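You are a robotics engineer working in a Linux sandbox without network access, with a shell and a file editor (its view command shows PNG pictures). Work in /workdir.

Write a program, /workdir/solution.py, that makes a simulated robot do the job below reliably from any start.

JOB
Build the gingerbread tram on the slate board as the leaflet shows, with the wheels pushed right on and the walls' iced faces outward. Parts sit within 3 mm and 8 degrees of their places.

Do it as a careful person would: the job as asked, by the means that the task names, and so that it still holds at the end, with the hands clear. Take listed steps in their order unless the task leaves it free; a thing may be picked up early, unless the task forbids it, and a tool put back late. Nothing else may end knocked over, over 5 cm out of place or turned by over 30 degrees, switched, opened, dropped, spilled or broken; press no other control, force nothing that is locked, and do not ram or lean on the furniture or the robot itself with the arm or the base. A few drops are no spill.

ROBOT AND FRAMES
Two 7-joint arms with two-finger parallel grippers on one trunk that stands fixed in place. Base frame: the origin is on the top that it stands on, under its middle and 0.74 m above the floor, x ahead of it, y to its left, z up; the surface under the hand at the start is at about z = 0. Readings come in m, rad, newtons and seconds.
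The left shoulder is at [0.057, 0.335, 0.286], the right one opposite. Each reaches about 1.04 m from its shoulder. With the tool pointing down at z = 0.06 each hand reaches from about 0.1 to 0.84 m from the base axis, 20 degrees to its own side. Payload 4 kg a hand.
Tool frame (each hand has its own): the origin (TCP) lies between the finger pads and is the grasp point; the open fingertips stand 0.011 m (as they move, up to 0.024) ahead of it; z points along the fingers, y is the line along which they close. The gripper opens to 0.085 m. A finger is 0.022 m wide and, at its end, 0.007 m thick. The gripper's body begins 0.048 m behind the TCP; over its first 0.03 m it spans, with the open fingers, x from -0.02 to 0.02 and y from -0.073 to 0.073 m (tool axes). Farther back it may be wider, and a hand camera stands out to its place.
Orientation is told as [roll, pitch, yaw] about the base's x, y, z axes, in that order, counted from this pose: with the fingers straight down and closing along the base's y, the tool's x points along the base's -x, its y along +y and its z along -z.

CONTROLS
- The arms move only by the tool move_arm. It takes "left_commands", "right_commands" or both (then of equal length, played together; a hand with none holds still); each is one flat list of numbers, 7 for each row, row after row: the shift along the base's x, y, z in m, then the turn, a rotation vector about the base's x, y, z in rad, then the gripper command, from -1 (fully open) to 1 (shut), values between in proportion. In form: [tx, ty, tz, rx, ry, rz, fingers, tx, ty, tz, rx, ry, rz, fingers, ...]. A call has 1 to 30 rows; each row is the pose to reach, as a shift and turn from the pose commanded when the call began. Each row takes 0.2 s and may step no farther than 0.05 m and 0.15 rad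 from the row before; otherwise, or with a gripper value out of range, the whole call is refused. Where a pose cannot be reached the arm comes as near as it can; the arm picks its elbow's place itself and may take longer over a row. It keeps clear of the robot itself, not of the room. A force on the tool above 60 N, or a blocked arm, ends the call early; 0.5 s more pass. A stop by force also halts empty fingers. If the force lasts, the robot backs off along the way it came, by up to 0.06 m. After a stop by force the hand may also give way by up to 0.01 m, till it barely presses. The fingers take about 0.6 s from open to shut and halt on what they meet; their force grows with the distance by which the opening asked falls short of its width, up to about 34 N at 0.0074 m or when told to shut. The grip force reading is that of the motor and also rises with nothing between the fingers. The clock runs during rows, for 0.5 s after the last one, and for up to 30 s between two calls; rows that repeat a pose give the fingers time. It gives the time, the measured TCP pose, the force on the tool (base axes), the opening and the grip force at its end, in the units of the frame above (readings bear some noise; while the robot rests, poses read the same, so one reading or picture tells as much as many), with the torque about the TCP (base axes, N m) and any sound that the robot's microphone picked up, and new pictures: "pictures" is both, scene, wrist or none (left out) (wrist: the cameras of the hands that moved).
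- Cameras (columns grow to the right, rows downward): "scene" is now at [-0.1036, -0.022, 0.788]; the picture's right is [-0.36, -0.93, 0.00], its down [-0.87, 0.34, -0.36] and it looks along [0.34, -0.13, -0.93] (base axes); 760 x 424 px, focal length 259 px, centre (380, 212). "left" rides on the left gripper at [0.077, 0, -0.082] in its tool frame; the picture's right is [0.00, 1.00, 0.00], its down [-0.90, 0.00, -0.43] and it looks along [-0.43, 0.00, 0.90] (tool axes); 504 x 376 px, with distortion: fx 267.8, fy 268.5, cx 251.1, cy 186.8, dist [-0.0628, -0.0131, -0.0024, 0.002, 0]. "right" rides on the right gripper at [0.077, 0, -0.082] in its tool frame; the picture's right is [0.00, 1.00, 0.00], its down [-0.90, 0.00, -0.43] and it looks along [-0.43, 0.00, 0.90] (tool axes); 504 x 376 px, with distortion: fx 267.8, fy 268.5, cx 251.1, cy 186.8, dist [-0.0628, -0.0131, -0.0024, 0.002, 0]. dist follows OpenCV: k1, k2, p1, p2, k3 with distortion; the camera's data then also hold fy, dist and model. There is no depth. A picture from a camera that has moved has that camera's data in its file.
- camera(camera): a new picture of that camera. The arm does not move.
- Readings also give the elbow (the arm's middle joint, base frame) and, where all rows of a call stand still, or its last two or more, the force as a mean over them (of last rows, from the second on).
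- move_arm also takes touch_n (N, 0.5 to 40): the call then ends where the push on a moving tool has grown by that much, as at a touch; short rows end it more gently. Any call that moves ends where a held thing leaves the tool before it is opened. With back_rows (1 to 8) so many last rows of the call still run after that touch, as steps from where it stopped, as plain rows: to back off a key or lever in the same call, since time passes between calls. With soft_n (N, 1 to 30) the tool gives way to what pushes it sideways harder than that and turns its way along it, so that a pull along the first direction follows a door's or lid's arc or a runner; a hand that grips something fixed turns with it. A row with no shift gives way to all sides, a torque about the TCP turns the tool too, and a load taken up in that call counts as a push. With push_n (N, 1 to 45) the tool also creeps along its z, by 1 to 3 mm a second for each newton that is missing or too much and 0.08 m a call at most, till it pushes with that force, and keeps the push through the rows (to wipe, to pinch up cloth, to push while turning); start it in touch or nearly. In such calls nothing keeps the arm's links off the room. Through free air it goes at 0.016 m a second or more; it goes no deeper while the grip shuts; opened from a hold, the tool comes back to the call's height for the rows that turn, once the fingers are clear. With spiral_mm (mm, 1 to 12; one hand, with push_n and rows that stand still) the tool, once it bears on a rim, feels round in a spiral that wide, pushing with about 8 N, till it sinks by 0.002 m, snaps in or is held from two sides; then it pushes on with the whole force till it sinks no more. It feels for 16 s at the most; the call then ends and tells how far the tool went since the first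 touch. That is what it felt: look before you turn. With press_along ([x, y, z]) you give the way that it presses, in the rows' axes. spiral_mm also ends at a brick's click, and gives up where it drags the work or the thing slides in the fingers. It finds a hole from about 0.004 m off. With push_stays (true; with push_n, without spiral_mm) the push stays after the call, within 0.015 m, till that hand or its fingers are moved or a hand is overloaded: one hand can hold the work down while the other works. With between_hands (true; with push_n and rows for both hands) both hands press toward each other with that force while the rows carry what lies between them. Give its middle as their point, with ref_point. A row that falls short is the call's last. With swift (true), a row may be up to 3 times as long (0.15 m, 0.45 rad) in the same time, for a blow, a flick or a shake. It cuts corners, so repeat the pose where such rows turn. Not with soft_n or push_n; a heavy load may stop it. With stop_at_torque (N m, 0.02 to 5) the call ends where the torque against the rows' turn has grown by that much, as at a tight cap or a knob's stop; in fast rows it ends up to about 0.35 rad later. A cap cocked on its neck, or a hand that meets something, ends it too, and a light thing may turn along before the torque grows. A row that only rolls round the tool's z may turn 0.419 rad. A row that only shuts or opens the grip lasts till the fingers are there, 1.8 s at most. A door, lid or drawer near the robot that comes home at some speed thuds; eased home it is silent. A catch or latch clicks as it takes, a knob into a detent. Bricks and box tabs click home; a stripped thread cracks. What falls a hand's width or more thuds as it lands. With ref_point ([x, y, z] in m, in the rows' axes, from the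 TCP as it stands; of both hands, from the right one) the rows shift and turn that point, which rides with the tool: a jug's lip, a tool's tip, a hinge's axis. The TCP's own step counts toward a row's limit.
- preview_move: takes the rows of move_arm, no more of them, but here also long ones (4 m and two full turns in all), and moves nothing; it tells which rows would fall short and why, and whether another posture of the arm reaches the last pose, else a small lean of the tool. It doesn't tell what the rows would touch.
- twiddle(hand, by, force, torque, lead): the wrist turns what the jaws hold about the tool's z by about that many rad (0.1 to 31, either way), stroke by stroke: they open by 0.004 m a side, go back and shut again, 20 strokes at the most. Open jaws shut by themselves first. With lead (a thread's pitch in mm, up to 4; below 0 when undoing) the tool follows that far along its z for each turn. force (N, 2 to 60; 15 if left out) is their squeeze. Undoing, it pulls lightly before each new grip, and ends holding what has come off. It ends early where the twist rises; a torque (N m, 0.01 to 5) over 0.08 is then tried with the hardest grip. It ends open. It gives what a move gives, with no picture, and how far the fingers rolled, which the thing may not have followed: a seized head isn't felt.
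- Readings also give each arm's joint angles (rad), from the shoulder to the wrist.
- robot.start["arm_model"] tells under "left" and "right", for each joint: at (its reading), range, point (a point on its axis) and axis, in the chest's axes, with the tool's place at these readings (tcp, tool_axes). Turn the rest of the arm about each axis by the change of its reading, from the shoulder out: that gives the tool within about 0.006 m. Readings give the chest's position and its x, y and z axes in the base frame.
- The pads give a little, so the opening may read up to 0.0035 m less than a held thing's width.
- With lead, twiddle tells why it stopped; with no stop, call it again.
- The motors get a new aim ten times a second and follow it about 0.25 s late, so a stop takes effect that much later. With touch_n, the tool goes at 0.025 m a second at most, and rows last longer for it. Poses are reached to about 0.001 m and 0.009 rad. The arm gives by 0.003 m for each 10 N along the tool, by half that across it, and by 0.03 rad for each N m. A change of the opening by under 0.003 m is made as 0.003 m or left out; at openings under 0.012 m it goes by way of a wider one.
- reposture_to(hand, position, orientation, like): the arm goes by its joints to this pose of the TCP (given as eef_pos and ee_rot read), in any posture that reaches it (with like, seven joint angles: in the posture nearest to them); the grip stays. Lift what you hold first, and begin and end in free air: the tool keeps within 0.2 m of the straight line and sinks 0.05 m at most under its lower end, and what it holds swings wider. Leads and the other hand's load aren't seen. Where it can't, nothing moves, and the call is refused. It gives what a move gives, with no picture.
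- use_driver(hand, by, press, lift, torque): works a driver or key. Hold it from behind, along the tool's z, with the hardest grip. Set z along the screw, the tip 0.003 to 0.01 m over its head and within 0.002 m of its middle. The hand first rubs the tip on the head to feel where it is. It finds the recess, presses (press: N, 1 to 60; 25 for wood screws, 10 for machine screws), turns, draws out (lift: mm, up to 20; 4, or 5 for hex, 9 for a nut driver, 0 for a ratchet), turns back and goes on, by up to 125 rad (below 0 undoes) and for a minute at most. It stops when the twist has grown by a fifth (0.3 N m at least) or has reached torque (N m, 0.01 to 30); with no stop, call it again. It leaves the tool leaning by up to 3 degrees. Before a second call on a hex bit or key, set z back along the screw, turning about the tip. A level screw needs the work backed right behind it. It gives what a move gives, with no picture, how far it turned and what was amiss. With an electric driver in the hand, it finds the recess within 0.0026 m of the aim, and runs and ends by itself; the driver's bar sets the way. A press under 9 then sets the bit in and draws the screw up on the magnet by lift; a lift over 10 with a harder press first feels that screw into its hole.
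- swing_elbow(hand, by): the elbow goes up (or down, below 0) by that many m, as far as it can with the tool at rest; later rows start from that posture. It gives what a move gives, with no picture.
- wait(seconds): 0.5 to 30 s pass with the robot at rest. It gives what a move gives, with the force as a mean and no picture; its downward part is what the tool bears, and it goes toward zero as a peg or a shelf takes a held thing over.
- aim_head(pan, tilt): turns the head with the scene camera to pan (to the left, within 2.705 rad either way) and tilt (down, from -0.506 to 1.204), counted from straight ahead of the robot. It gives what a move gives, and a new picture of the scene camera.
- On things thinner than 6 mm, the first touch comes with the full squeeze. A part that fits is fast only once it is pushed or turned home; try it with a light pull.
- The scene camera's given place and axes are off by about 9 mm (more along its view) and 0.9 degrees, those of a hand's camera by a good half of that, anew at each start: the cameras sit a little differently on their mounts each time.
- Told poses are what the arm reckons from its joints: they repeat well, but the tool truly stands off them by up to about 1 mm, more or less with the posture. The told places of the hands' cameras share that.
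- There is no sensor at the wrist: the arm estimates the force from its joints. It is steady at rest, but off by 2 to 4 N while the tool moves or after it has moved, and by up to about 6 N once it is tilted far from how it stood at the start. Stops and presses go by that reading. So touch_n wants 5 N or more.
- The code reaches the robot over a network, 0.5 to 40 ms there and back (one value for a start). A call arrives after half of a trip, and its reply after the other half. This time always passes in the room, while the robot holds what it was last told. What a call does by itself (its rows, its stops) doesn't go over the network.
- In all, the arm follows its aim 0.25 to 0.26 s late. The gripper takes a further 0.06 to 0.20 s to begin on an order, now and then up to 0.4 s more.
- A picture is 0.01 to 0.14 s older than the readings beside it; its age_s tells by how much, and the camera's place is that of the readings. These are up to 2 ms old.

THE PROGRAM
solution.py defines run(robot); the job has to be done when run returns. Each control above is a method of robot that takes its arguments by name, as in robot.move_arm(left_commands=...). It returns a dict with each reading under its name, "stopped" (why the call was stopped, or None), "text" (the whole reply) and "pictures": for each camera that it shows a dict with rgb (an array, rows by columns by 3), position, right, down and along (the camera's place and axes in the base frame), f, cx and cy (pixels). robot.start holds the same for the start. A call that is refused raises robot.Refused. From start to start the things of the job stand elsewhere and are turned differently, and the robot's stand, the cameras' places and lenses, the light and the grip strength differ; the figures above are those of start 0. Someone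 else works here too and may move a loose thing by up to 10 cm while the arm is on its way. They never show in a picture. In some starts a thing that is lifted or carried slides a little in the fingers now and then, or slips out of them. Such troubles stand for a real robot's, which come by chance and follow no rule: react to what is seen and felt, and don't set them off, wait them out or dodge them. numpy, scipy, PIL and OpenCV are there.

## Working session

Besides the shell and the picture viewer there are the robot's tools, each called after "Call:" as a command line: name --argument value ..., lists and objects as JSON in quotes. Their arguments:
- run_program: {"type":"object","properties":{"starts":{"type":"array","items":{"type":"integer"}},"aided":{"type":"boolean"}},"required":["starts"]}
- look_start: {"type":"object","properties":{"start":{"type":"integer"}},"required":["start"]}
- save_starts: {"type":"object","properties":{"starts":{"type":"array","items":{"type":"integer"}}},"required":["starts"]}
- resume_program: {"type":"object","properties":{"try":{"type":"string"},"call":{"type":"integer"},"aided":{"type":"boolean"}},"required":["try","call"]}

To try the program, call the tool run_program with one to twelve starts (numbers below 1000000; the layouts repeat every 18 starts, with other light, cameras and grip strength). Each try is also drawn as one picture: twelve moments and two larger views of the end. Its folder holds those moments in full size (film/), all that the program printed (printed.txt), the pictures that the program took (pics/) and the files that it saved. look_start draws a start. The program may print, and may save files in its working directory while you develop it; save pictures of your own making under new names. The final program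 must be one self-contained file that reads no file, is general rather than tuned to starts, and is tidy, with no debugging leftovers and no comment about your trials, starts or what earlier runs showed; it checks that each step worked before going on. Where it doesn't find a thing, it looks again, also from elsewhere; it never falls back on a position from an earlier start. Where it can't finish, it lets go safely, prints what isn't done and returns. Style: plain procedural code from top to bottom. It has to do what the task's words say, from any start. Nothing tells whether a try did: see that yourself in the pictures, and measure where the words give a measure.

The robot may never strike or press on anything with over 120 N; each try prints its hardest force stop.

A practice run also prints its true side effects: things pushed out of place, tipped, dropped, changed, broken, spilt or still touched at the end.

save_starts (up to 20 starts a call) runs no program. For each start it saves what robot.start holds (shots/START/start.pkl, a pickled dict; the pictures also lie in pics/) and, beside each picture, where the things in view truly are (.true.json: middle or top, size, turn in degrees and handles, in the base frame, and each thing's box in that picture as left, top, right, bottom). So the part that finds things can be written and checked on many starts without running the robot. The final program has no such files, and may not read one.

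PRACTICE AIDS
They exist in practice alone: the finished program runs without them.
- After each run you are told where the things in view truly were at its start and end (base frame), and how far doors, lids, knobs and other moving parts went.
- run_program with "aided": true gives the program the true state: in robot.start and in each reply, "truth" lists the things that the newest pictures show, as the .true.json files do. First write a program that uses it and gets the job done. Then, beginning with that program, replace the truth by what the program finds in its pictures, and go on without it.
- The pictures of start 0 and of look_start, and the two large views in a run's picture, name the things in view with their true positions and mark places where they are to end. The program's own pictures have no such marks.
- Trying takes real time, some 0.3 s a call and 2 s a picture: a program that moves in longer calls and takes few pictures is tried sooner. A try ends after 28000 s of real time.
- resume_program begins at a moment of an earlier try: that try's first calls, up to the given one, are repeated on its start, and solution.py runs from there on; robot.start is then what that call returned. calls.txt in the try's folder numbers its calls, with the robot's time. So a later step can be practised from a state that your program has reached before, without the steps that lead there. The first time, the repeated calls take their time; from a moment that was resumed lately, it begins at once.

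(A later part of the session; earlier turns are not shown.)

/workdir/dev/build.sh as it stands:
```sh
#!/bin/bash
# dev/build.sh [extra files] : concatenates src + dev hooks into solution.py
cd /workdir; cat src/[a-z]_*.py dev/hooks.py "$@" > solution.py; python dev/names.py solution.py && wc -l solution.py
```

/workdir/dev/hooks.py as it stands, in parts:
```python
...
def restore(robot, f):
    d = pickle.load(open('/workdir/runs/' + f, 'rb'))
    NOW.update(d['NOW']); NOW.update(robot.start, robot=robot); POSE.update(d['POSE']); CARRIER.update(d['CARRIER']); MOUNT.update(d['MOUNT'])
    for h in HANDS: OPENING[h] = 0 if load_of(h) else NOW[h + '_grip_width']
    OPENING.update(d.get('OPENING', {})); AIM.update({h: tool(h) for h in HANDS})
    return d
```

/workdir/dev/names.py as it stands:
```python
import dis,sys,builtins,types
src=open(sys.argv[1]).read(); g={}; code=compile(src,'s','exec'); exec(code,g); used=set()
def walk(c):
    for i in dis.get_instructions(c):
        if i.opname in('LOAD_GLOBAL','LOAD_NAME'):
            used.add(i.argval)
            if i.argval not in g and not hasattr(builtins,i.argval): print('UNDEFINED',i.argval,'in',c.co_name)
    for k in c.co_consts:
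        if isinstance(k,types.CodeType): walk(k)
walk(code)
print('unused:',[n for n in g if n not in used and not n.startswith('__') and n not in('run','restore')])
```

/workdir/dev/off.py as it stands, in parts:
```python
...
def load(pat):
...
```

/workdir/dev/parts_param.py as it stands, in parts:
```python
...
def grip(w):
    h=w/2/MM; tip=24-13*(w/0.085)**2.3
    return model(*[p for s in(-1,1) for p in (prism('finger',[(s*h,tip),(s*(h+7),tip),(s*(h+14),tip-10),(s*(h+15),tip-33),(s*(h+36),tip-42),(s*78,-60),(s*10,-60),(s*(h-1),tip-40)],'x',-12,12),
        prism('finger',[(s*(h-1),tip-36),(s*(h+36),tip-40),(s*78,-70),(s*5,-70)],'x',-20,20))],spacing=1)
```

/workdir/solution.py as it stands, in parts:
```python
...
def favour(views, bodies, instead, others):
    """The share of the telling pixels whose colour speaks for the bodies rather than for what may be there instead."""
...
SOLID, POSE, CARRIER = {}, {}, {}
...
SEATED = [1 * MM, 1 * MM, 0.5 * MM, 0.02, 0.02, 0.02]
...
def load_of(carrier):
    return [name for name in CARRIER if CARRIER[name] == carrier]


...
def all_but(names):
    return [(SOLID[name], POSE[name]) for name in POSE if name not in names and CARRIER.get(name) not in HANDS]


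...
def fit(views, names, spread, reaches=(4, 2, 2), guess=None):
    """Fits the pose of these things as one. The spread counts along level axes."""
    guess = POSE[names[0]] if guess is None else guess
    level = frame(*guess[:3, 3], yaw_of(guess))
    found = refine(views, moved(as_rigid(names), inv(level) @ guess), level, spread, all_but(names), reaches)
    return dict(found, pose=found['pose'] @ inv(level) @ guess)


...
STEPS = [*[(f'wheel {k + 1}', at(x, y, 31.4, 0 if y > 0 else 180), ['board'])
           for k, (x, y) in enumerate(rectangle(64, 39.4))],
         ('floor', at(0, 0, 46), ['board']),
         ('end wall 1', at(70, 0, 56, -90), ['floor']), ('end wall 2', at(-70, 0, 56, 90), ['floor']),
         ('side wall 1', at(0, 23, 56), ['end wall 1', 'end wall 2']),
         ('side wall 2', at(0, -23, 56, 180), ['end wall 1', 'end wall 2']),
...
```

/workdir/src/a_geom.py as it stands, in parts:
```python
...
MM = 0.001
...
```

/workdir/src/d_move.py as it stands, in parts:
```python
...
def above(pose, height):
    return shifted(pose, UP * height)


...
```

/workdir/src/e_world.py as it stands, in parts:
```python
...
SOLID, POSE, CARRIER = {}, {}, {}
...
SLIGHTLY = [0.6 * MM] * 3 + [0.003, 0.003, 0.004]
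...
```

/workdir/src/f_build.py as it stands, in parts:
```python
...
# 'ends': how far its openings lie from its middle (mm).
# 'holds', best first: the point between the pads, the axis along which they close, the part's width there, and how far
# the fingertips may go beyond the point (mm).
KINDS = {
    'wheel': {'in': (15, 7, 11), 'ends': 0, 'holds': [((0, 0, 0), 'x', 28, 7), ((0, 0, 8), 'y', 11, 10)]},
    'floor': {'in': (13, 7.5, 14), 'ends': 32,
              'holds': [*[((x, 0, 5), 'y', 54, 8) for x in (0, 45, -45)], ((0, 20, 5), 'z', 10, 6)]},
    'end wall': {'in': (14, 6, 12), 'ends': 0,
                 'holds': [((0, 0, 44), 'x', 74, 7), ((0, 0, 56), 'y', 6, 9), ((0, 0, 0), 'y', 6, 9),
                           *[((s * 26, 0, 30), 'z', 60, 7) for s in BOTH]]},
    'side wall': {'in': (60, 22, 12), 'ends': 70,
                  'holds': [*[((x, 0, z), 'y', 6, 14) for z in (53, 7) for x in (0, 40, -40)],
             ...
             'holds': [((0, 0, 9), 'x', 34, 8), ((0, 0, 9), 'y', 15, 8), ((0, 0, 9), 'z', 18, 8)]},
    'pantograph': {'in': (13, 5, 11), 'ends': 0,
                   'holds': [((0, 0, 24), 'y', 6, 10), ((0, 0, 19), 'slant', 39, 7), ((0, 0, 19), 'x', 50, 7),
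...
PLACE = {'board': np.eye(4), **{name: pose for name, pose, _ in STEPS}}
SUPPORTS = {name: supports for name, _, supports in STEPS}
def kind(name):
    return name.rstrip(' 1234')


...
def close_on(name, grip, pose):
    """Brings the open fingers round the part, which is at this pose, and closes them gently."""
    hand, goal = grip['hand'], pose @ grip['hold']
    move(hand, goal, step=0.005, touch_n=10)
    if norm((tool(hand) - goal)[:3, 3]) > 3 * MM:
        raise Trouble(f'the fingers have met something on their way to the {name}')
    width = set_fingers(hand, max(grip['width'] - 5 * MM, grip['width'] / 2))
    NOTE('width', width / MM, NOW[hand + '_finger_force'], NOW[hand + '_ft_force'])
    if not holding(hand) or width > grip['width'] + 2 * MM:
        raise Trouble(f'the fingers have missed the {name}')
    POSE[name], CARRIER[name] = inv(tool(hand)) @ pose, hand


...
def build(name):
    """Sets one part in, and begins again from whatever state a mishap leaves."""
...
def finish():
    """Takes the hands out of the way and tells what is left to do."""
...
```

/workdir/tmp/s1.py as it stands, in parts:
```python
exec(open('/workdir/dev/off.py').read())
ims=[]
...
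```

```bash
cd /workdir
python - <<'E'
import re
p='src/f_build.py'; s=open(p).read()
s=s.replace("""# 'holds', best first""","""# 'squeeze': by how much the fingers are asked to close beyond its width (mm). A sign that is squeezed hard binds on its tab.
# 'holds', best first""")
for k in ('wheel','floor','end wall','side wall','roof','sign','pantograph'):
    s,n=re.subn(r"('%s': \{'in': \([^)]*\), 'ends': \d+,)"%k, r"\1 'squeeze': %d,"%(3 if k=='sign' else 5), s); assert n==1
s=s.replace("'squeeze': 5, 'holds': [((0, 0, 0), 'x', 28, 7)","'squeeze': 5,\n              'holds': [((0, 0, 0), 'x', 28, 7)")
s=s.replace("max(grip['width'] - 5 * MM, grip['width'] / 2)","max(grip['width'] - KINDS[kind(name)]['squeeze'] * MM, grip['width'] / 2)")
open(p,'w').write(s)
E
sed -n 4,28p src/f_build.py
cat > dev/guard.py <<'E'

# ---- dev guard: stop a try that takes too long
_callg = call
def call(control, **k):
    if _N[0] > MAXCALLS: raise SystemExit('dev guard: too many calls')
    return _callg(control, **k)
MAXCALLS = 1300
E
cat > dev/x8.py <<'E'

MAXCALLS = 130
def run(robot):
    restore(robot, '043_start7/s406_roof_check.pkl')
    POSE['roof'], CARRIER['roof'] = POSE['board'] @ PLACE['roof'], 'board'
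    for name in ('sign 1', 'sign 2', 'pantograph'): build(name)
    finish()
E
dev/build.sh dev/guard.py dev/x8.py
```

```text
# 'in': how far from home the part first touches the tram and where it has caught (mm), and the push that it needs (N).
# 'ends': how far its openings lie from its middle (mm).
# 'squeeze': by how much the fingers are asked to close beyond its width (mm). A sign that is squeezed hard binds on its tab.
# 'holds', best first: the point between the pads, the axis along which they close, the part's width there, and how far
# the fingertips may go beyond the point (mm).
KINDS = {
    'wheel': {'in': (15, 7, 11), 'ends': 0, 'squeeze': 5,
              'holds': [((0, 0, 0), 'x', 28, 7), ((0, 0, 8), 'y', 11, 10)]},
    'floor': {'in': (13, 7.5, 14), 'ends': 32, 'squeeze': 5,
              'holds': [*[((x, 0, 5), 'y', 54, 8) for x in (0, 45, -45)], ((0, 20, 5), 'z', 10, 6)]},
    'end wall': {'in': (14, 6, 12), 'ends': 0, 'squeeze': 5,
                 'holds': [((0, 0, 44), 'x', 74, 7), ((0, 0, 56), 'y', 6, 9), ((0, 0, 0), 'y', 6, 9),
                           *[((s * 26, 0, 30), 'z', 60, 7) for s in BOTH]]},
    'side wall': {'in': (60, 22, 12), 'ends': 70, 'squeeze': 5,
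                  'holds': [*[((x, 0, z), 'y', 6, 14) for z in (53, 7) for x in (0, 40, -40)],
                            *[((x, 0, 30), 'z', 60, 7) for x in (20, -20, 58, -58)]]},
    'roof': {'in': (16, 8, 12), 'ends': 70, 'squeeze': 5,
             'holds': [((0, 0, 13), 'y', 30, 6), *[((s * 45, 0, 3), 'y', 56, 8) for s in BOTH], ((0, 22, 3), 'z', 6, 6)]},
    'sign': {'in': (10, 2, 11), 'ends': 0, 'squeeze': 3,
             'holds': [((0, 0, 9), 'x', 34, 8), ((0, 0, 9), 'y', 15, 8), ((0, 0, 9), 'z', 18, 8)]},
    'pantograph': {'in': (13, 5, 11), 'ends': 0, 'squeeze': 5,
                   'holds': [((0, 0, 24), 'y', 6, 10), ((0, 0, 19), 'slant', 39, 7), ((0, 0, 19), 'x', 50, 7),
                             ((0, 0, 12.5), 'z', 51, 7), ((0, 0, -6), 'x', 16, 4), ((0, 0, -5), 'y', 6, 12)]}}
CLOSING = {'x': at(yaw=90), 'y': at(), 'z': at(roll=90), 'slant': at(pitch=39) @ at(yaw=90)}
unused: []
1814 solution.py
```

Call:
resume_program --try "043_start7" --call 406

```text
start 7: the program crashed; ended at 1276 s after 131 calls; force stops 0; side effects: tram side broken; picture: runs/044_start7/film.png
truly, at the start (base frame, m): slate board middle [0.283, 0.033, 0.03], turned 1.0 degrees; chocolate wheel middle [0.187, 0.314, 0.02], turned -70.0 degrees; chocolate wheel middle [0.234, 0.331, 0.02], turned -70.0 degrees; chocolate wheel middle [0.211, 0.248, 0.02], turned -70.0 degrees; chocolate wheel middle [0.258, 0.265, 0.02], turned -70.0 degrees; gingerbread floor middle [0.057, -0.154, 0.012], turned 84.0 degrees; gingerbread end wall middle [0.365, 0.354, 0.053], turned -102.0 degrees; gingerbread end wall middle [0.34, 0.236, 0.053], turned -102.0 degrees; gingerbread side wall middle [0.305, -0.157, 0.036], turned -92.0 degrees; gingerbread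 side wall middle [0.357, -0.159, 0.036], turned -92.0 degrees; gingerbread roof middle [0.254, -0.364, 0.01], turned -24.0 degrees; marzipan sign middle [0.202, 0.152, 0.009], turned -143.0 degrees; marzipan sign middle [0.056, 0.086, 0.009], turned 92.0 degrees; chocolate pantograph middle [0.315, 0.453, 0.033], turned -64.0 degrees; biscuit holder middle [0.315, 0.453, 0.01], turned -64.0 degrees; biscuit holder middle [0.352, 0.295, 0.011], turned -102.0 degrees
truly, at the end (base frame, m): slate board middle [0.283, 0.032, 0.03], turned 1.0 degrees; chocolate wheel middle [0.315, 0.052, 0.03], turned 1.0 degrees; chocolate wheel middle [0.315, 0.013, 0.03], turned -179.0 degrees; chocolate wheel middle [0.251, 0.012, 0.03], turned 1.0 degrees; gingerbread floor middle [0.283, 0.032, 0.058], turned -180.0 degrees; gingerbread end wall middle [0.351, 0.033, 0.087], turned 88.0 degrees; gingerbread end wall middle [0.186, 0.178, 0.015], turned 62.0 degrees; gingerbread side wall middle [0.278, 0.058, 0.078], turned 177.0 degrees; gingerbread side wall middle [0.281, 0.009, 0.086], turned 1.0 degrees; gingerbread roof middle [0.284, 0.031, 0.139], turned -177.0 degrees; marzipan sign middle [0.201, 0.154, 0.009], turned -140.0 degrees; marzipan sign middle [0.056, 0.086, 0.009], turned 92.0 degrees; chocolate pantograph middle [0.315, 0.453, 0.033], turned -64.0 degrees; biscuit holder middle [0.223, 0.29, 0.006], turned -70.0 degrees; biscuit holder middle [0.352, 0.295, 0.011], turned -102.0 degrees; biscuit holder middle [0.315, 0.453, 0.01], turned -64.0 degrees
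Trying the sign 1 again: the sign 1 is not where it was seen
dev guard: too many calls
```

View /workdir/tmp/a.png

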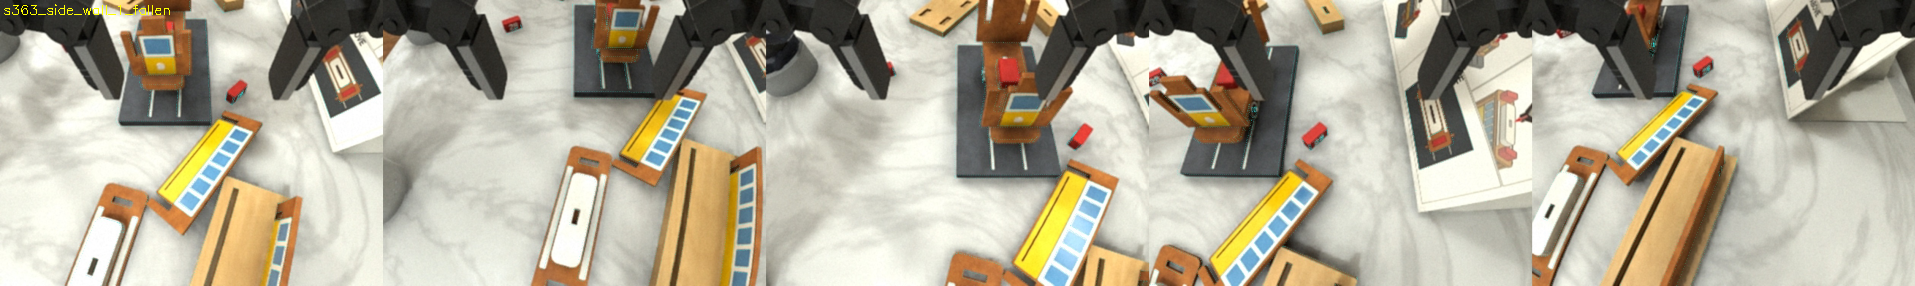

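```bash
cd /workdir; head -30 runs/044_start7/log.txt | cut -c1-150; ls runs/044_start7 | head -30; ls runs/044_start7/film; head -3 runs/044_start7/calls.txt; sed -n 400,410p runs/044_start7/calls.txt;  sed -n 400,410p runs/043_start7/calls.txt
```

```text
[0 894/563] grip sign 1 ('right', 0, 0, 0, 0, 180) 0.386 True [ 0.    0.   27.42]
[4 898/566]   spot sign 1 [ -3.52   0.73   0.67  -0.35   0.03 -14.46] 0.165 15
[4 898/566] TROUBLE sign 1 the sign 1 is not where it was seen
[17 929/588] stray [240.62  60.67  69.  ] 0.174
[17 929/588] stray [193.75 151.3   21.  ] 0.158
[31 964/615] stray [233.12  62.17  69.  ] 0.151
[31 964/615] stray [192.62 146.17   3.  ] 0.110
[31 964/622] fallen sign 1 (0.06, 2) [230.67  51.15  67.75] up [-0.04  0.12  0.99] [(0.06, 4), (0.02, -3), (0.22, -38), (0.09, -15), (0.08, 4), (0.0, 
[41 989/640] stray [190.75 149.8   21.  ] 0.218
[41 989/640] stray [232.75  61.3   75.  ] 0.097
[41 989/643] fallen sign 1 (0.22, 42) [199.46 154.31   9.53] up [-0.03 -0.    1.  ] [(0.16, 86), (0.1, 62), (0.12, 70), (0.23, 43), (0.21, 31), (0.12,
[55 1032/673] stray [254.38  62.5   81.  ] 0.131
[55 1032/673] stray [335.62  59.37 147.  ] 0.116
[69 1070/702] stray [234.88  62.5   75.  ] 0.150
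[69 1070/702] stray [194.38 146.5    3.  ] 0.108
[69 1070/709] fallen sign 1 (0.1, 4) [236.03  50.71  70.9 ] up [-0.26  0.19 -0.95] [(0.05, 3), (0.07, 4), (0.18, -30), (0.0, 0), (0.03, 3), (0.1, 8), 
[83 1115/740] stray [341.62  20.37 129.  ] 0.127
[83 1115/740] stray [263.62  60.87  75.  ] 0.098
[83 1115/747] fallen sign 1 (0.0, 0) [349.72  32.58 104.65] up [ 0.55  0.77 -0.33] [(0.33, -38), (0.0, 0), (0.0, 0), (0.0, 0), (0.0, 0), (0.0, 0), (0.
[96 1162/778] stray [354.38  37.5  135.  ] 0.137
[96 1162/778] stray [332.5   -6.25 159.  ] 0.037
[108 1187/802] stray [339.38  15.   135.  ] 0.079
[108 1187/802] stray [312.38 -40.5   63.  ] 0.058
[108 1187/809] fallen sign 1 (0.0, 0) [354.28  24.05 104.79] up [ 0.47 -0.81  0.34] [(0.0, 0), (0.0, 0), (0.0, 0), (0.0, 0), (0.0, 0), (0.0, 0), (0.0,
[121 1233/841] stray [340.    14.75 135.  ] 0.158
[121 1233/841] stray [268.    59.75  75.  ] 0.095
[121 1233/848] fallen sign 1 (0.0, 0) [326.69  25.24 104.2 ] up [0.77 0.63 0.09] [(0.0, 0), (0.0, 0), (0.0, 0), (0.0, 0), (0.0, 0), (0.0, 0), (0.0, 0)
[128 1268/868] stray [193.75 150.    15.  ] 0.204
[128 1268/868] stray [343.75  50.   123.  ] 0.085
calls.txt
film
film.png
log.txt
pics
printed.txt
s004_sign_1_unseen.jpg
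s004_sign_1_unseen.pkl
s005_sign_1_trouble.jpg
s005_sign_1_trouble.pkl
s017_around.jpg
s017_around.pkl
s031_around.jpg
s031_around.pkl
s031_sign_1_close.jpg
s031_sign_1_close.pkl
s041_around.jpg
s041_around.pkl
s041_sign_1_close.jpg
s041_sign_1_close.pkl
s055_around.jpg
s055_around.pkl
s069_around.jpg
s069_around.pkl
s069_sign_1_close.jpg
s069_sign_1_close.pkl
s083_around.jpg
s083_around.pkl
s083_sign_1_close.jpg
s083_sign_1_close.pkl
00_0s.png
01_41s.png
02_93s.png
03_132s.png
04_192s.png
05_289s.png
06_370s.png
07_542s.png
08_676s.png
09_849s.png
10_1177s.png
11_1276s.png
1 0.9 s move_arm
2 6.0 s reposture_to
3 16.3 s reposture_to
400 870.9 s move_arm
401 870.9 s camera
402 872.4 s move_arm
403 872.5 s camera
404 877.1 s move_arm
405 887.2 s reposture_to
406 893.6 s reposture_to
407 895.9 s reposture_to
408 895.9 s preview_move
409 897.7 s move_arm
410 897.7 s camera
400 876.9 s move_arm
401 877.0 s camera
402 878.5 s move_arm
403 878.5 s camera
404 883.2 s move_arm
405 893.3 s reposture_to
406 899.7 s reposture_to
407 899.7 s preview_move
408 901.4 s move_arm
409 901.4 s camera
410 903.0 s move_arm
```

View /workdir/runs/044_start7/film.png

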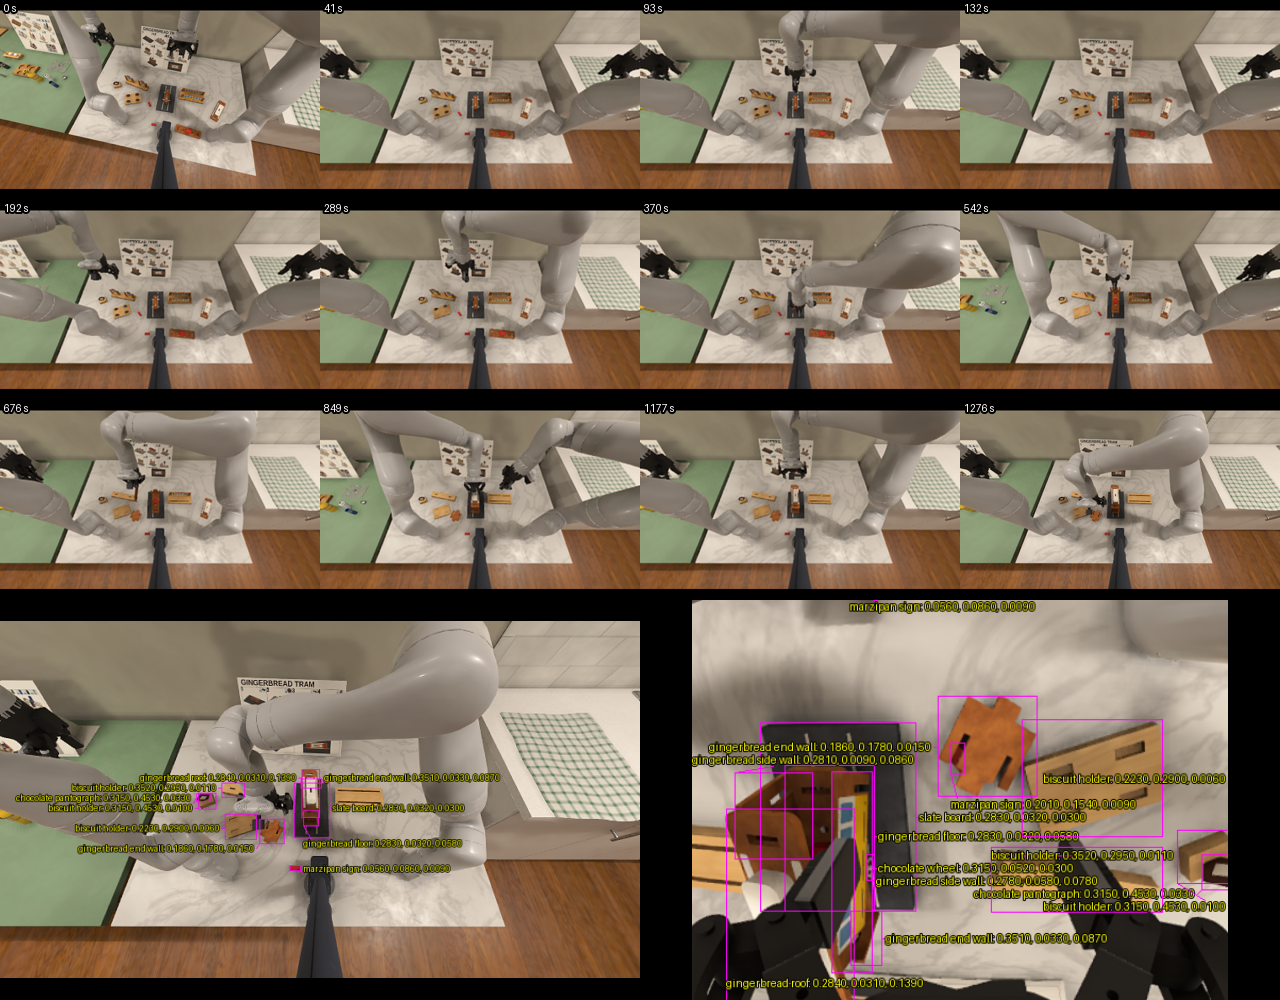

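```bash
cd /workdir; for d in runs/030_start*; do echo $d $(stat -c '%y' $d/solution.py $d/log.txt $d/film.png | cut -c12-19); done; ls -la --time-style=full-iso runs/030_start*/s0*survey.jpg | awk '{print $7,$9}' | cut -c1-8,19-
dev/build.sh; cat > tmp/i1.py <<'E'
exec(open('/workdir/dev/off.py').read())
import collections,os
order=[n for n,_,_ in STEPS]
R=collections.defaultdict(list)
files=[f for r in sys.argv[1:] for f in sorted(glob.glob('/workdir/runs/%s/s*_check.pkl'%r))]
for f in files:
    vs=load(f[len('/workdir/runs/'):-4]); cur=os.path.basename(f)[5:-10].replace('_',' ')
    POSE[cur],CARRIER[cur]=POSE['board']@PLACE[cur],'board'
    t=time.time(); out=[]
    for n in load_of('board'):
        a=favour(vs,[(SOLID[n],POSE[n])],[],all_but([n])); e=fit(vs,[n],SEATED,(3,2))
        R[kind(n),1].append((a,e['share'],e['count'])); out.append('%s %.2f/%.2f/%d'%(n[0]+n[-1],a,e['share'],e['count']))
    k=order.index(cur)+1
    if k<len(order):
        n=order[k]; P=POSE['board']@PLACE[n]; a=favour(vs,[(SOLID[n],P)],[],all_but([n])); e=fit(vs,[n],SEATED,(3,2),P)
        R[kind(n),0].append((a,e['share'],e['count'])); out.append('ABSENT %.2f/%.2f/%d'%(a,e['share'],e['count']))
    if len(sys.argv)==2: print(os.path.basename(f)[:-10],'|'.join(out),'%.1f'%(time.time()-t))
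for k in sorted(R):
    a=np.array(R[k]); print(k,len(a),'favour',np.percentile(a[:,0],[0,5,50,95,100]),'share',np.percentile(a[:,1],[0,5,50,95,100]))
E
python tmp/i1.py 041_start1
```

```text
runs/030_start10 05:07:05 05:24:45 00:00:00
runs/030_start11 05:06:53 05:19:50 00:00:00
runs/030_start12 05:06:53 05:20:11 00:00:00
runs/030_start13 05:07:16 05:20:27 00:00:00
runs/030_start14 05:07:05 05:31:01 00:00:00
runs/030_start16 05:07:06 05:19:50 00:00:00
runs/030_start6 05:06:53 05:20:43 00:00:00
runs/030_start8 05:07:04 05:20:50 00:00:00
runs/030_start9 05:06:53 05:47:02 00:00:00
05:10:08 runs/030_start11/s051_survey.jpg
05:10:16 runs/030_start12/s053_survey.jpg
05:11:11 runs/030_start13/s074_survey.jpg
05:10:29 runs/030_start14/s055_survey.jpg
05:11:06 runs/030_start16/s071_survey.jpg
05:10:19 runs/030_start6/s055_survey.jpg
05:10:30 runs/030_start8/s051_survey.jpg
05:10:23 runs/030_start9/s056_survey.jpg
unused: []
1800 solution.py
s091_wheel_1 w1 0.73/0.15/7|ABSENT 0.16/0.10/5 0.2
s102_wheel_1 w1 0.78/0.79/86|ABSENT 0.21/0.23/23 0.2Traceback (most recent call last):
  File "/workdir/tmp/i1.py", line 8, in <module>
    POSE[cur],CARRIER[cur]=POSE['board']@PLACE[cur],'board'
                                         ~~~~~^^^^^
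KeyError: ' pantograph'
```

```bash
cd /workdir; sed -i "s/cur=os.path.basename(f)\[5:-10\]/cur=os.path.basename(f)[:-10].split('_',1)[1]/" tmp/i1.py; python tmp/i1.py 041_start1 | cut -c1-250; timeout 500 python tmp/i1.py 030_start8 030_start11 030_start12 030_start6 041_start9 043_start7 029_start2 029_start4
```

```text
s091_wheel_1 w1 0.73/0.15/7|ABSENT 0.16/0.10/5 0.1
s102_wheel_1 w1 0.78/0.79/86|ABSENT 0.21/0.23/23 0.2
s1078_pantograph w1 0.44/0.50/7|w2 0.43/0.78/7|w3 0.50/0.00/0|w4 0.50/0.00/0|fr 0.66/0.86/95|e1 0.24/0.08/5|e2 0.77/0.92/46|s1 0.89/0.79/236|s2 0.50/0.00/0|rf 0.96/0.93/981|s1 0.91/0.88/137|s2 0.92/0.92/138|ph 0.85/0.86/185 1.8
s135_wheel_2 w1 0.70/0.70/35|w2 0.71/0.67/37|ABSENT 0.05/0.00/0 0.2
s203_wheel_3 w1 0.80/0.90/18|w2 0.78/0.75/12|w3 0.76/0.49/26|ABSENT 0.22/0.15/8 0.3
s280_wheel_4 w1 0.74/0.60/3|w2 0.62/0.59/10|w3 0.85/0.71/77|w4 0.87/0.75/89|ABSENT 0.02/0.33/205 0.4
s315_floor w1 0.49/0.88/7|w2 0.50/0.60/3|w3 0.63/0.86/6|w4 0.67/0.67/4|fr 0.96/0.89/805|ABSENT 0.05/0.11/20 0.5
s348_end_wall_1 w1 0.54/0.00/0|w2 0.61/0.50/1|w3 0.57/0.60/3|w4 0.51/1.00/1|fr 0.94/0.82/364|e1 0.88/0.96/358|ABSENT 0.04/0.11/20 0.7
s382_end_wall_2 w1 0.54/0.60/3|w2 0.42/0.00/0|w3 0.50/0.00/0|w4 0.58/0.00/0|fr 0.90/0.80/242|e1 0.95/0.90/123|e2 0.88/0.90/453|ABSENT 0.02/0.19/34 0.8
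s467_side_wall_1 w1 0.54/0.67/4|w2 0.42/0.62/5|w3 0.50/0.00/0|w4 0.50/0.00/0|fr 0.91/0.82/310|e1 0.39/0.12/30|e2 0.89/0.75/65|s1 0.91/0.78/361|ABSENT 0.22/0.04/17 1.0
s504_side_wall_2 w1 0.50/1.00/10|w2 0.50/1.00/4|w3 0.74/0.55/6|w4 0.74/0.38/3|fr 0.85/0.72/194|e1 0.22/0.14/18|e2 0.91/0.90/46|s1 0.83/0.73/280|s2 0.95/0.98/411|ABSENT 0.04/0.13/169 1.3
s797_roof w1 0.51/0.40/2|w2 0.49/1.00/1|w3 0.68/0.00/0|w4 0.56/0.00/0|fr 0.90/0.93/80|e1 0.06/0.10/6|e2 0.97/0.92/60|s1 0.82/0.97/57|s2 0.84/0.95/52|rf 0.96/0.98/1081|ABSENT 0.07/0.15/4 1.5
s863_sign_1 w1 0.46/0.67/2|w2 0.52/0.00/0|w3 0.41/0.00/0|w4 0.44/1.00/2|fr 0.96/0.79/100|e1 0.22/0.15/9|e2 0.82/0.95/52|s1 0.82/0.96/25|s2 0.70/0.86/31|rf 0.96/0.86/357|s1 0.87/0.88/146|ABSENT 0.50/0.00/0 1.6
s955_sign_2 w1 0.50/0.00/0|w2 0.50/0.00/0|w3 0.61/0.50/5|w4 0.65/0.39/7|fr 0.88/0.72/39|e1 0.02/0.11/6|e2 0.85/0.79/46|s1 0.75/1.00/9|s2 0.93/0.98/185|rf 0.94/0.97/1149|s1 0.80/0.66/75|s2 0.87/0.76/124|ABSENT 0.14/0.12/26 1.6
('end wall', 0) 2 favour [0.04 0.04 0.04 0.05 0.05] share [0.11 0.11 0.11 0.11 0.11]
('end wall', 1) 15 favour [0.02 0.05 0.82 0.95 0.97] share [0.08 0.1  0.79 0.95 0.96]
('floor', 0) 1 favour [0.02 0.02 0.02 0.02 0.02] share [0.33 0.33 0.33 0.33 0.33]
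('floor', 1) 9 favour [0.66 0.74 0.9  0.96 0.96] share [0.72 0.72 0.82 0.91 0.93]
('pantograph', 0) 1 favour [0.14 0.14 0.14 0.14 0.14] share [0.12 0.12 0.12 0.12 0.12]
('pantograph', 1) 1 favour [0.85 0.85 0.85 0.85 0.85] share [0.86 0.86 0.86 0.86 0.86]
('roof', 0) 1 favour [0.04 0.04 0.04 0.04 0.04] share [0.13 0.13 0.13 0.13 0.13]
('roof', 1) 4 favour [0.94 0.94 0.96 0.96 0.96] share [0.86 0.87 0.95 0.98 0.98]
('side wall', 0) 2 favour [0.02 0.03 0.12 0.21 0.22] share [0.04 0.05 0.12 0.18 0.19]
('side wall', 1) 11 favour [0.5  0.6  0.83 0.94 0.95] share [0.   0.37 0.95 0.99 1.  ]
('sign', 0) 2 favour [0.07 0.09 0.28 0.48 0.5 ] share [0.   0.01 0.08 0.15 0.15]
('sign', 1) 5 favour [0.8  0.81 0.87 0.92 0.92] share [0.66 0.68 0.88 0.91 0.92]
('wheel', 0) 4 favour [0.05 0.06 0.19 0.22 0.22] share [0.   0.02 0.13 0.21 0.23]
('wheel', 1) 47 favour [0.41 0.42 0.54 0.79 0.87] share [0.   0.   0.59 1.   1.  ]
('end wall', 0) 15 favour [0.03 0.04 0.07 0.09 0.09] share [0.02 0.02 0.08 0.24 0.27]
('end wall', 1) 116 favour [0.64 0.78 0.89 0.95 0.99] share [0.57 0.73 0.94 1.   1.  ]
('floor', 0) 9 favour [0.   0.   0.01 0.01 0.01] share [0.1  0.11 0.15 0.23 0.23]
('floor', 1) 69 favour [0.76 0.82 0.95 0.98 0.98] share [0.   0.59 0.87 0.95 0.98]
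('pantograph', 0) 7 favour [0.   0.   0.02 0.5  0.5 ] share [0.   0.   0.   0.3  0.43]
('pantograph', 1) 8 favour [0.66 0.67 0.78 0.83 0.84] share [0.63 0.63 0.78 0.91 0.92]
('roof', 0) 8 favour [0.01 0.01 0.02 0.04 0.04] share [0.14 0.14 0.22 0.24 0.25]
('roof', 1) 30 favour [0.89 0.9  0.96 0.98 0.98] share [0.93 0.95 0.98 1.   1.  ]
('side wall', 0) 16 favour [0.01 0.01 0.02 0.04 0.04] share [0.03 0.04 0.11 0.25 0.26]
('side wall', 1) 84 favour [0.5  0.5  0.86 0.97 0.98] share [0.   0.71 0.97 1.   1.  ]
('sign', 0) 15 favour [0.  0.  0.  0.5 0.5] share [0.   0.   0.   0.11 0.11]
('sign', 1) 37 favour [0.5  0.5  0.89 0.98 0.98] share [0.   0.   0.9  0.99 1.  ]
('wheel', 0) 24 favour [0.01 0.03 0.13 0.22 0.22] share [0.   0.   0.17 0.37 0.4 ]
('wheel', 1) 360 favour [0.32 0.42 0.57 0.81 0.9 ] share [0.   0.   0.67 1.   1.  ]
```

```bash
cd /workdir; cat > tmp/i2.py <<'E'
exec(open('/workdir/dev/off.py').read())
import os
for r in sys.argv[1:]:
  last=None
  for f in sorted(glob.glob('/workdir/runs/%s*_place.pkl'%r)):
    vs=load(f[len('/workdir/runs/'):-4]); n=os.path.basename(f)[:-10].split('_',1)[1].replace('_',' ')
    sup=SUPPORTS[n]; e=fit(vs[:1],sup,SLIGHTLY,(2,2))
    up=fit(vs[:1],sup,[1*MM,1*MM,3*MM,0.03,0.05,0.01],(8,4,2,2),above(POSE[sup[0]],7*MM))
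    g=[favour(vs[:1],[(SOLID[m],POSE[m])],[],all_but([m])) for m in sup if m!='board']
    if n!=last: print('\n',r[:12],n,end=': ')
    last=n; print('%.2f/%d (%.2f %.0f) %s |'%(e['share'],e['count'],up['share'],(up['pose']-POSE[sup[0]])[2,3]/MM,''.join('%d'%min(9,x*10) for x in g)),end=' ')
E
python tmp/i2.py 041_start7/s7 043_start7/s4 030_start14/s 041_start1/s4 036_start10/s[67] 030_start9/s[34]
```

```text
 041_start7/s sign 1: 0.81/137 (0.81 -0) 99 | 0.80/157 (0.80 0) 99 | 0.37/63 (0.68 4) 98 | 0.80/158 (0.79 0) 99 | 0.56/95 (0.62 4) 98 | 0.78/153 (0.79 0) 99 | 0.51/88 (0.59 5) 98 | 0.54/99 (0.56 1) 98 | 0.33/50 (0.63 5) 88 | 0.58/131 (0.63 0) 99 | 0.47/80 (0.63 4) 98 | 0.77/152 (0.76 0) 98 | 0.66/118 (0.62 4) 98 | 0.76/145 (0.65 0) 98 | 0.45/78 (0.65 5) 98 | 0.77/139 (0.78 0) 99 | 
 043_start7/s sign 1: 0.53/79 (0.70 -3) 98 | 0.64/152 (0.69 1) 98 | 0.45/71 (0.72 5) 98 | 0.64/151 (0.63 -0) 98 | 0.42/69 (0.78 4) 98 | 0.82/168 (0.82 -0) 99 | 0.49/88 (0.76 4) 98 | 0.51/103 (0.60 1) 98 | 0.36/59 (0.79 4) 97 | 0.58/139 (0.74 0) 98 | 0.41/70 (0.76 4) 98 | 0.51/105 (0.65 1) 98 | 0.32/56 (0.78 4) 98 | 0.77/155 (0.76 0) 99 | 0.56/106 (0.70 4) 98 | 0.47/89 (0.59 2) 98 | 
 030_start14/ wheel 1: 0.78/532 (0.69 7)  | 0.81/660 (0.35 4)  | 
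 030_start14/ wheel 2: 0.74/391 (0.83 0)  | 0.76/514 (0.75 0)  | 
 030_start14/ wheel 3: 0.80/428 (0.80 0)  | 0.91/618 (0.89 0)  | 
 030_start14/ wheel 4: 0.93/516 (0.94 0)  | 0.96/666 (0.95 0)  | 
 030_start14/ floor: 0.98/516 (0.98 0)  | 0.97/520 (0.97 0)  | 
 030_start14/ end wall 1: 0.89/155 (0.74 9) 9 | 0.79/124 (0.59 8) 9 | 
 030_start14/ end wall 2: 0.93/131 (0.92 2) 9 | 0.96/128 (0.97 1) 9 | 
 030_start14/ side wall 1: 0.90/104 (0.89 1) 99 | 0.79/81 (0.79 -1) 58 | 
 030_start14/ side wall 2: 0.73/37 (0.68 -0) 95 | 0.81/48 (0.69 0) 85 | 
 030_start14/ roof: 0.86/6 (0.56 7) 5855 | 0.77/30 (0.47 8) 7955 | 
 030_start14/ sign 1: 0.71/125 (0.72 0) 99 | 0.64/181 (0.73 0) 99 | 
 030_start14/ sign 2: 0.86/183 (0.84 0) 99 | 0.75/150 (0.78 0) 99 | 0.91/181 (0.90 0) 99 | 0.83/166 (0.83 0) 99 | 0.87/180 (0.86 0) 99 | 0.84/226 (0.84 0) 98 | 0.84/169 (0.82 0) 99 | 0.81/163 (0.85 0) 99 | 0.87/175 (0.87 0) 99 | 0.81/170 (0.79 -0) 98 | 0.85/178 (0.83 0) 99 | 0.78/146 (0.81 1) 99 | 0.88/184 (0.88 0) 99 | 0.84/159 (0.82 -0) 98 | 0.81/215 (0.81 -0) 99 | 0.77/152 (0.75 -0) 99 | 0.91/198 (0.90 0) 99 | 0.78/151 (0.78 -0) 99 | 0.85/167 (0.85 -0) 99 | 0.82/166 (0.81 -0) 99 | 0.83/178 (0.82 -0) 99 | 0.82/225 (0.79 -0) 98 | 0.84/176 (0.86 -0) 99 | 0.87/167 (0.88 0) 99 | 0.88/184 (0.88 -0) 99 | 0.79/146 (0.79 0) 99 | 0.87/182 (0.88 -0) 99 | 0.83/159 (0.84 0) 99 | 0.88/175 (0.88 0) 99 | 0.62/156 (0.74 0) 98 | 0.80/159 (0.80 -0) 99 | 0.84/157 (0.84 0) 99 | 0.89/196 (0.89 0) 99 | 0.80/157 (0.82 -0) 99 | 0.80/163 (0.79 -0) 99 | 0.80/155 (0.80 0) 99 | 0.87/189 (0.88 0) 99 | 0.81/220 (0.84 0) 98 | 0.82/168 (0.81 0) 99 | 0.80/173 (0.77 -0) 98 | 0.85/181 (0.86 0) 99 | 0.80/161 (0.82 -0) 99 | 0.81/152 (0.82 0) 99 | 0.78/156 (0.79 0) 99 | 0.87/167 (0.86 0) 99 | 0.80/230 (0.83 0) 98 | 0.77/148 (0.78 0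) 99 | 0.88/171 (0.89 0) 98 | 0.74/141 (0.74 -0) 99 | 0.71/149 (0.76 -1) 98 | 0.67/139 (0.70 0) 99 | 0.89/82 (0.96 -0) 95 | 0.79/147 (0.79 0) 99 | 0.77/207 (0.75 0) 98 | 
 030_start14/ pantograph: 1.00/498 (1.00 1) 9 | 1.00/483 (0.99 0) 9 | 
 041_start1/s side wall 1: 0.24/24 (0.23 4) 29 | 0.04/4 (0.05 7) 35 | 
 041_start1/s side wall 2: 0.06/4 (0.27 7) 05 | 0.07/9 (0.08 3) 05 | 
 036_start10/ roof: 0.83/5 (0.57 6) 5555 | 0.89/50 (0.90 1) 6955 | 
 036_start10/ sign 1: 0.85/342 (0.85 -0) 99 | 0.88/324 (0.87 -0) 99 | 
 036_start10/ sign 2: 1.00/829 (1.00 0) 99 | 0.99/807 (0.99 0) 99 | 0.99/749 (0.99 0) 99 | 0.99/657 (0.98 0) 99 | 0.99/653 (0.99 0) 99 | 0.98/634 (0.98 1) 99 | 1.00/624 (1.00 0) 99 | 0.96/586 (0.96 0) 99 | 0.97/612 (0.99 0) 98 | 
 030_start9/s side wall 1: 0.83/181 (0.83 -0) 58 | 
 030_start9/s side wall 2: 0.72/88 (0.71 0) 69 | 0.81/137 (0.82 -1) 75 | 
 030_start9/s roof: 0.76/13 (0.85 4) 5955 | 0.50/13 (0.70 2) 5755 | 0.76/16 (0.81 2) 5755 | 0.86/30 (0.92 -0) 7955 | 0.86/18 (0.82 2) 5955 | 0.87/45 (0.77 3) 9955 | 0.76/16 (0.79 2) 5955 | 0.61/25 (0.68 1) 9955 | 0.75/15 (0.77 2) 5955 | 0.86/44 (0.86 1) 5955 | 0.78/21 (0.59 3) 5655 | 0.74/20 (0.80 3) 9755 | 0.92/12 (0.67 4) 5555 | 0.91/48 (0.96 1) 5955 | 0.78/14 (0.88 3) 5755 | 0.54/19 (0.47 1) 5955 | 0.93/14 (0.95 3) 5855 | 0.87/27 (0.88 2) 5955 | 
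 030_start9/s sign 1: 0.77/192 (0.77 0) 99 | 0.71/225 (0.80 1) 98 | 
```

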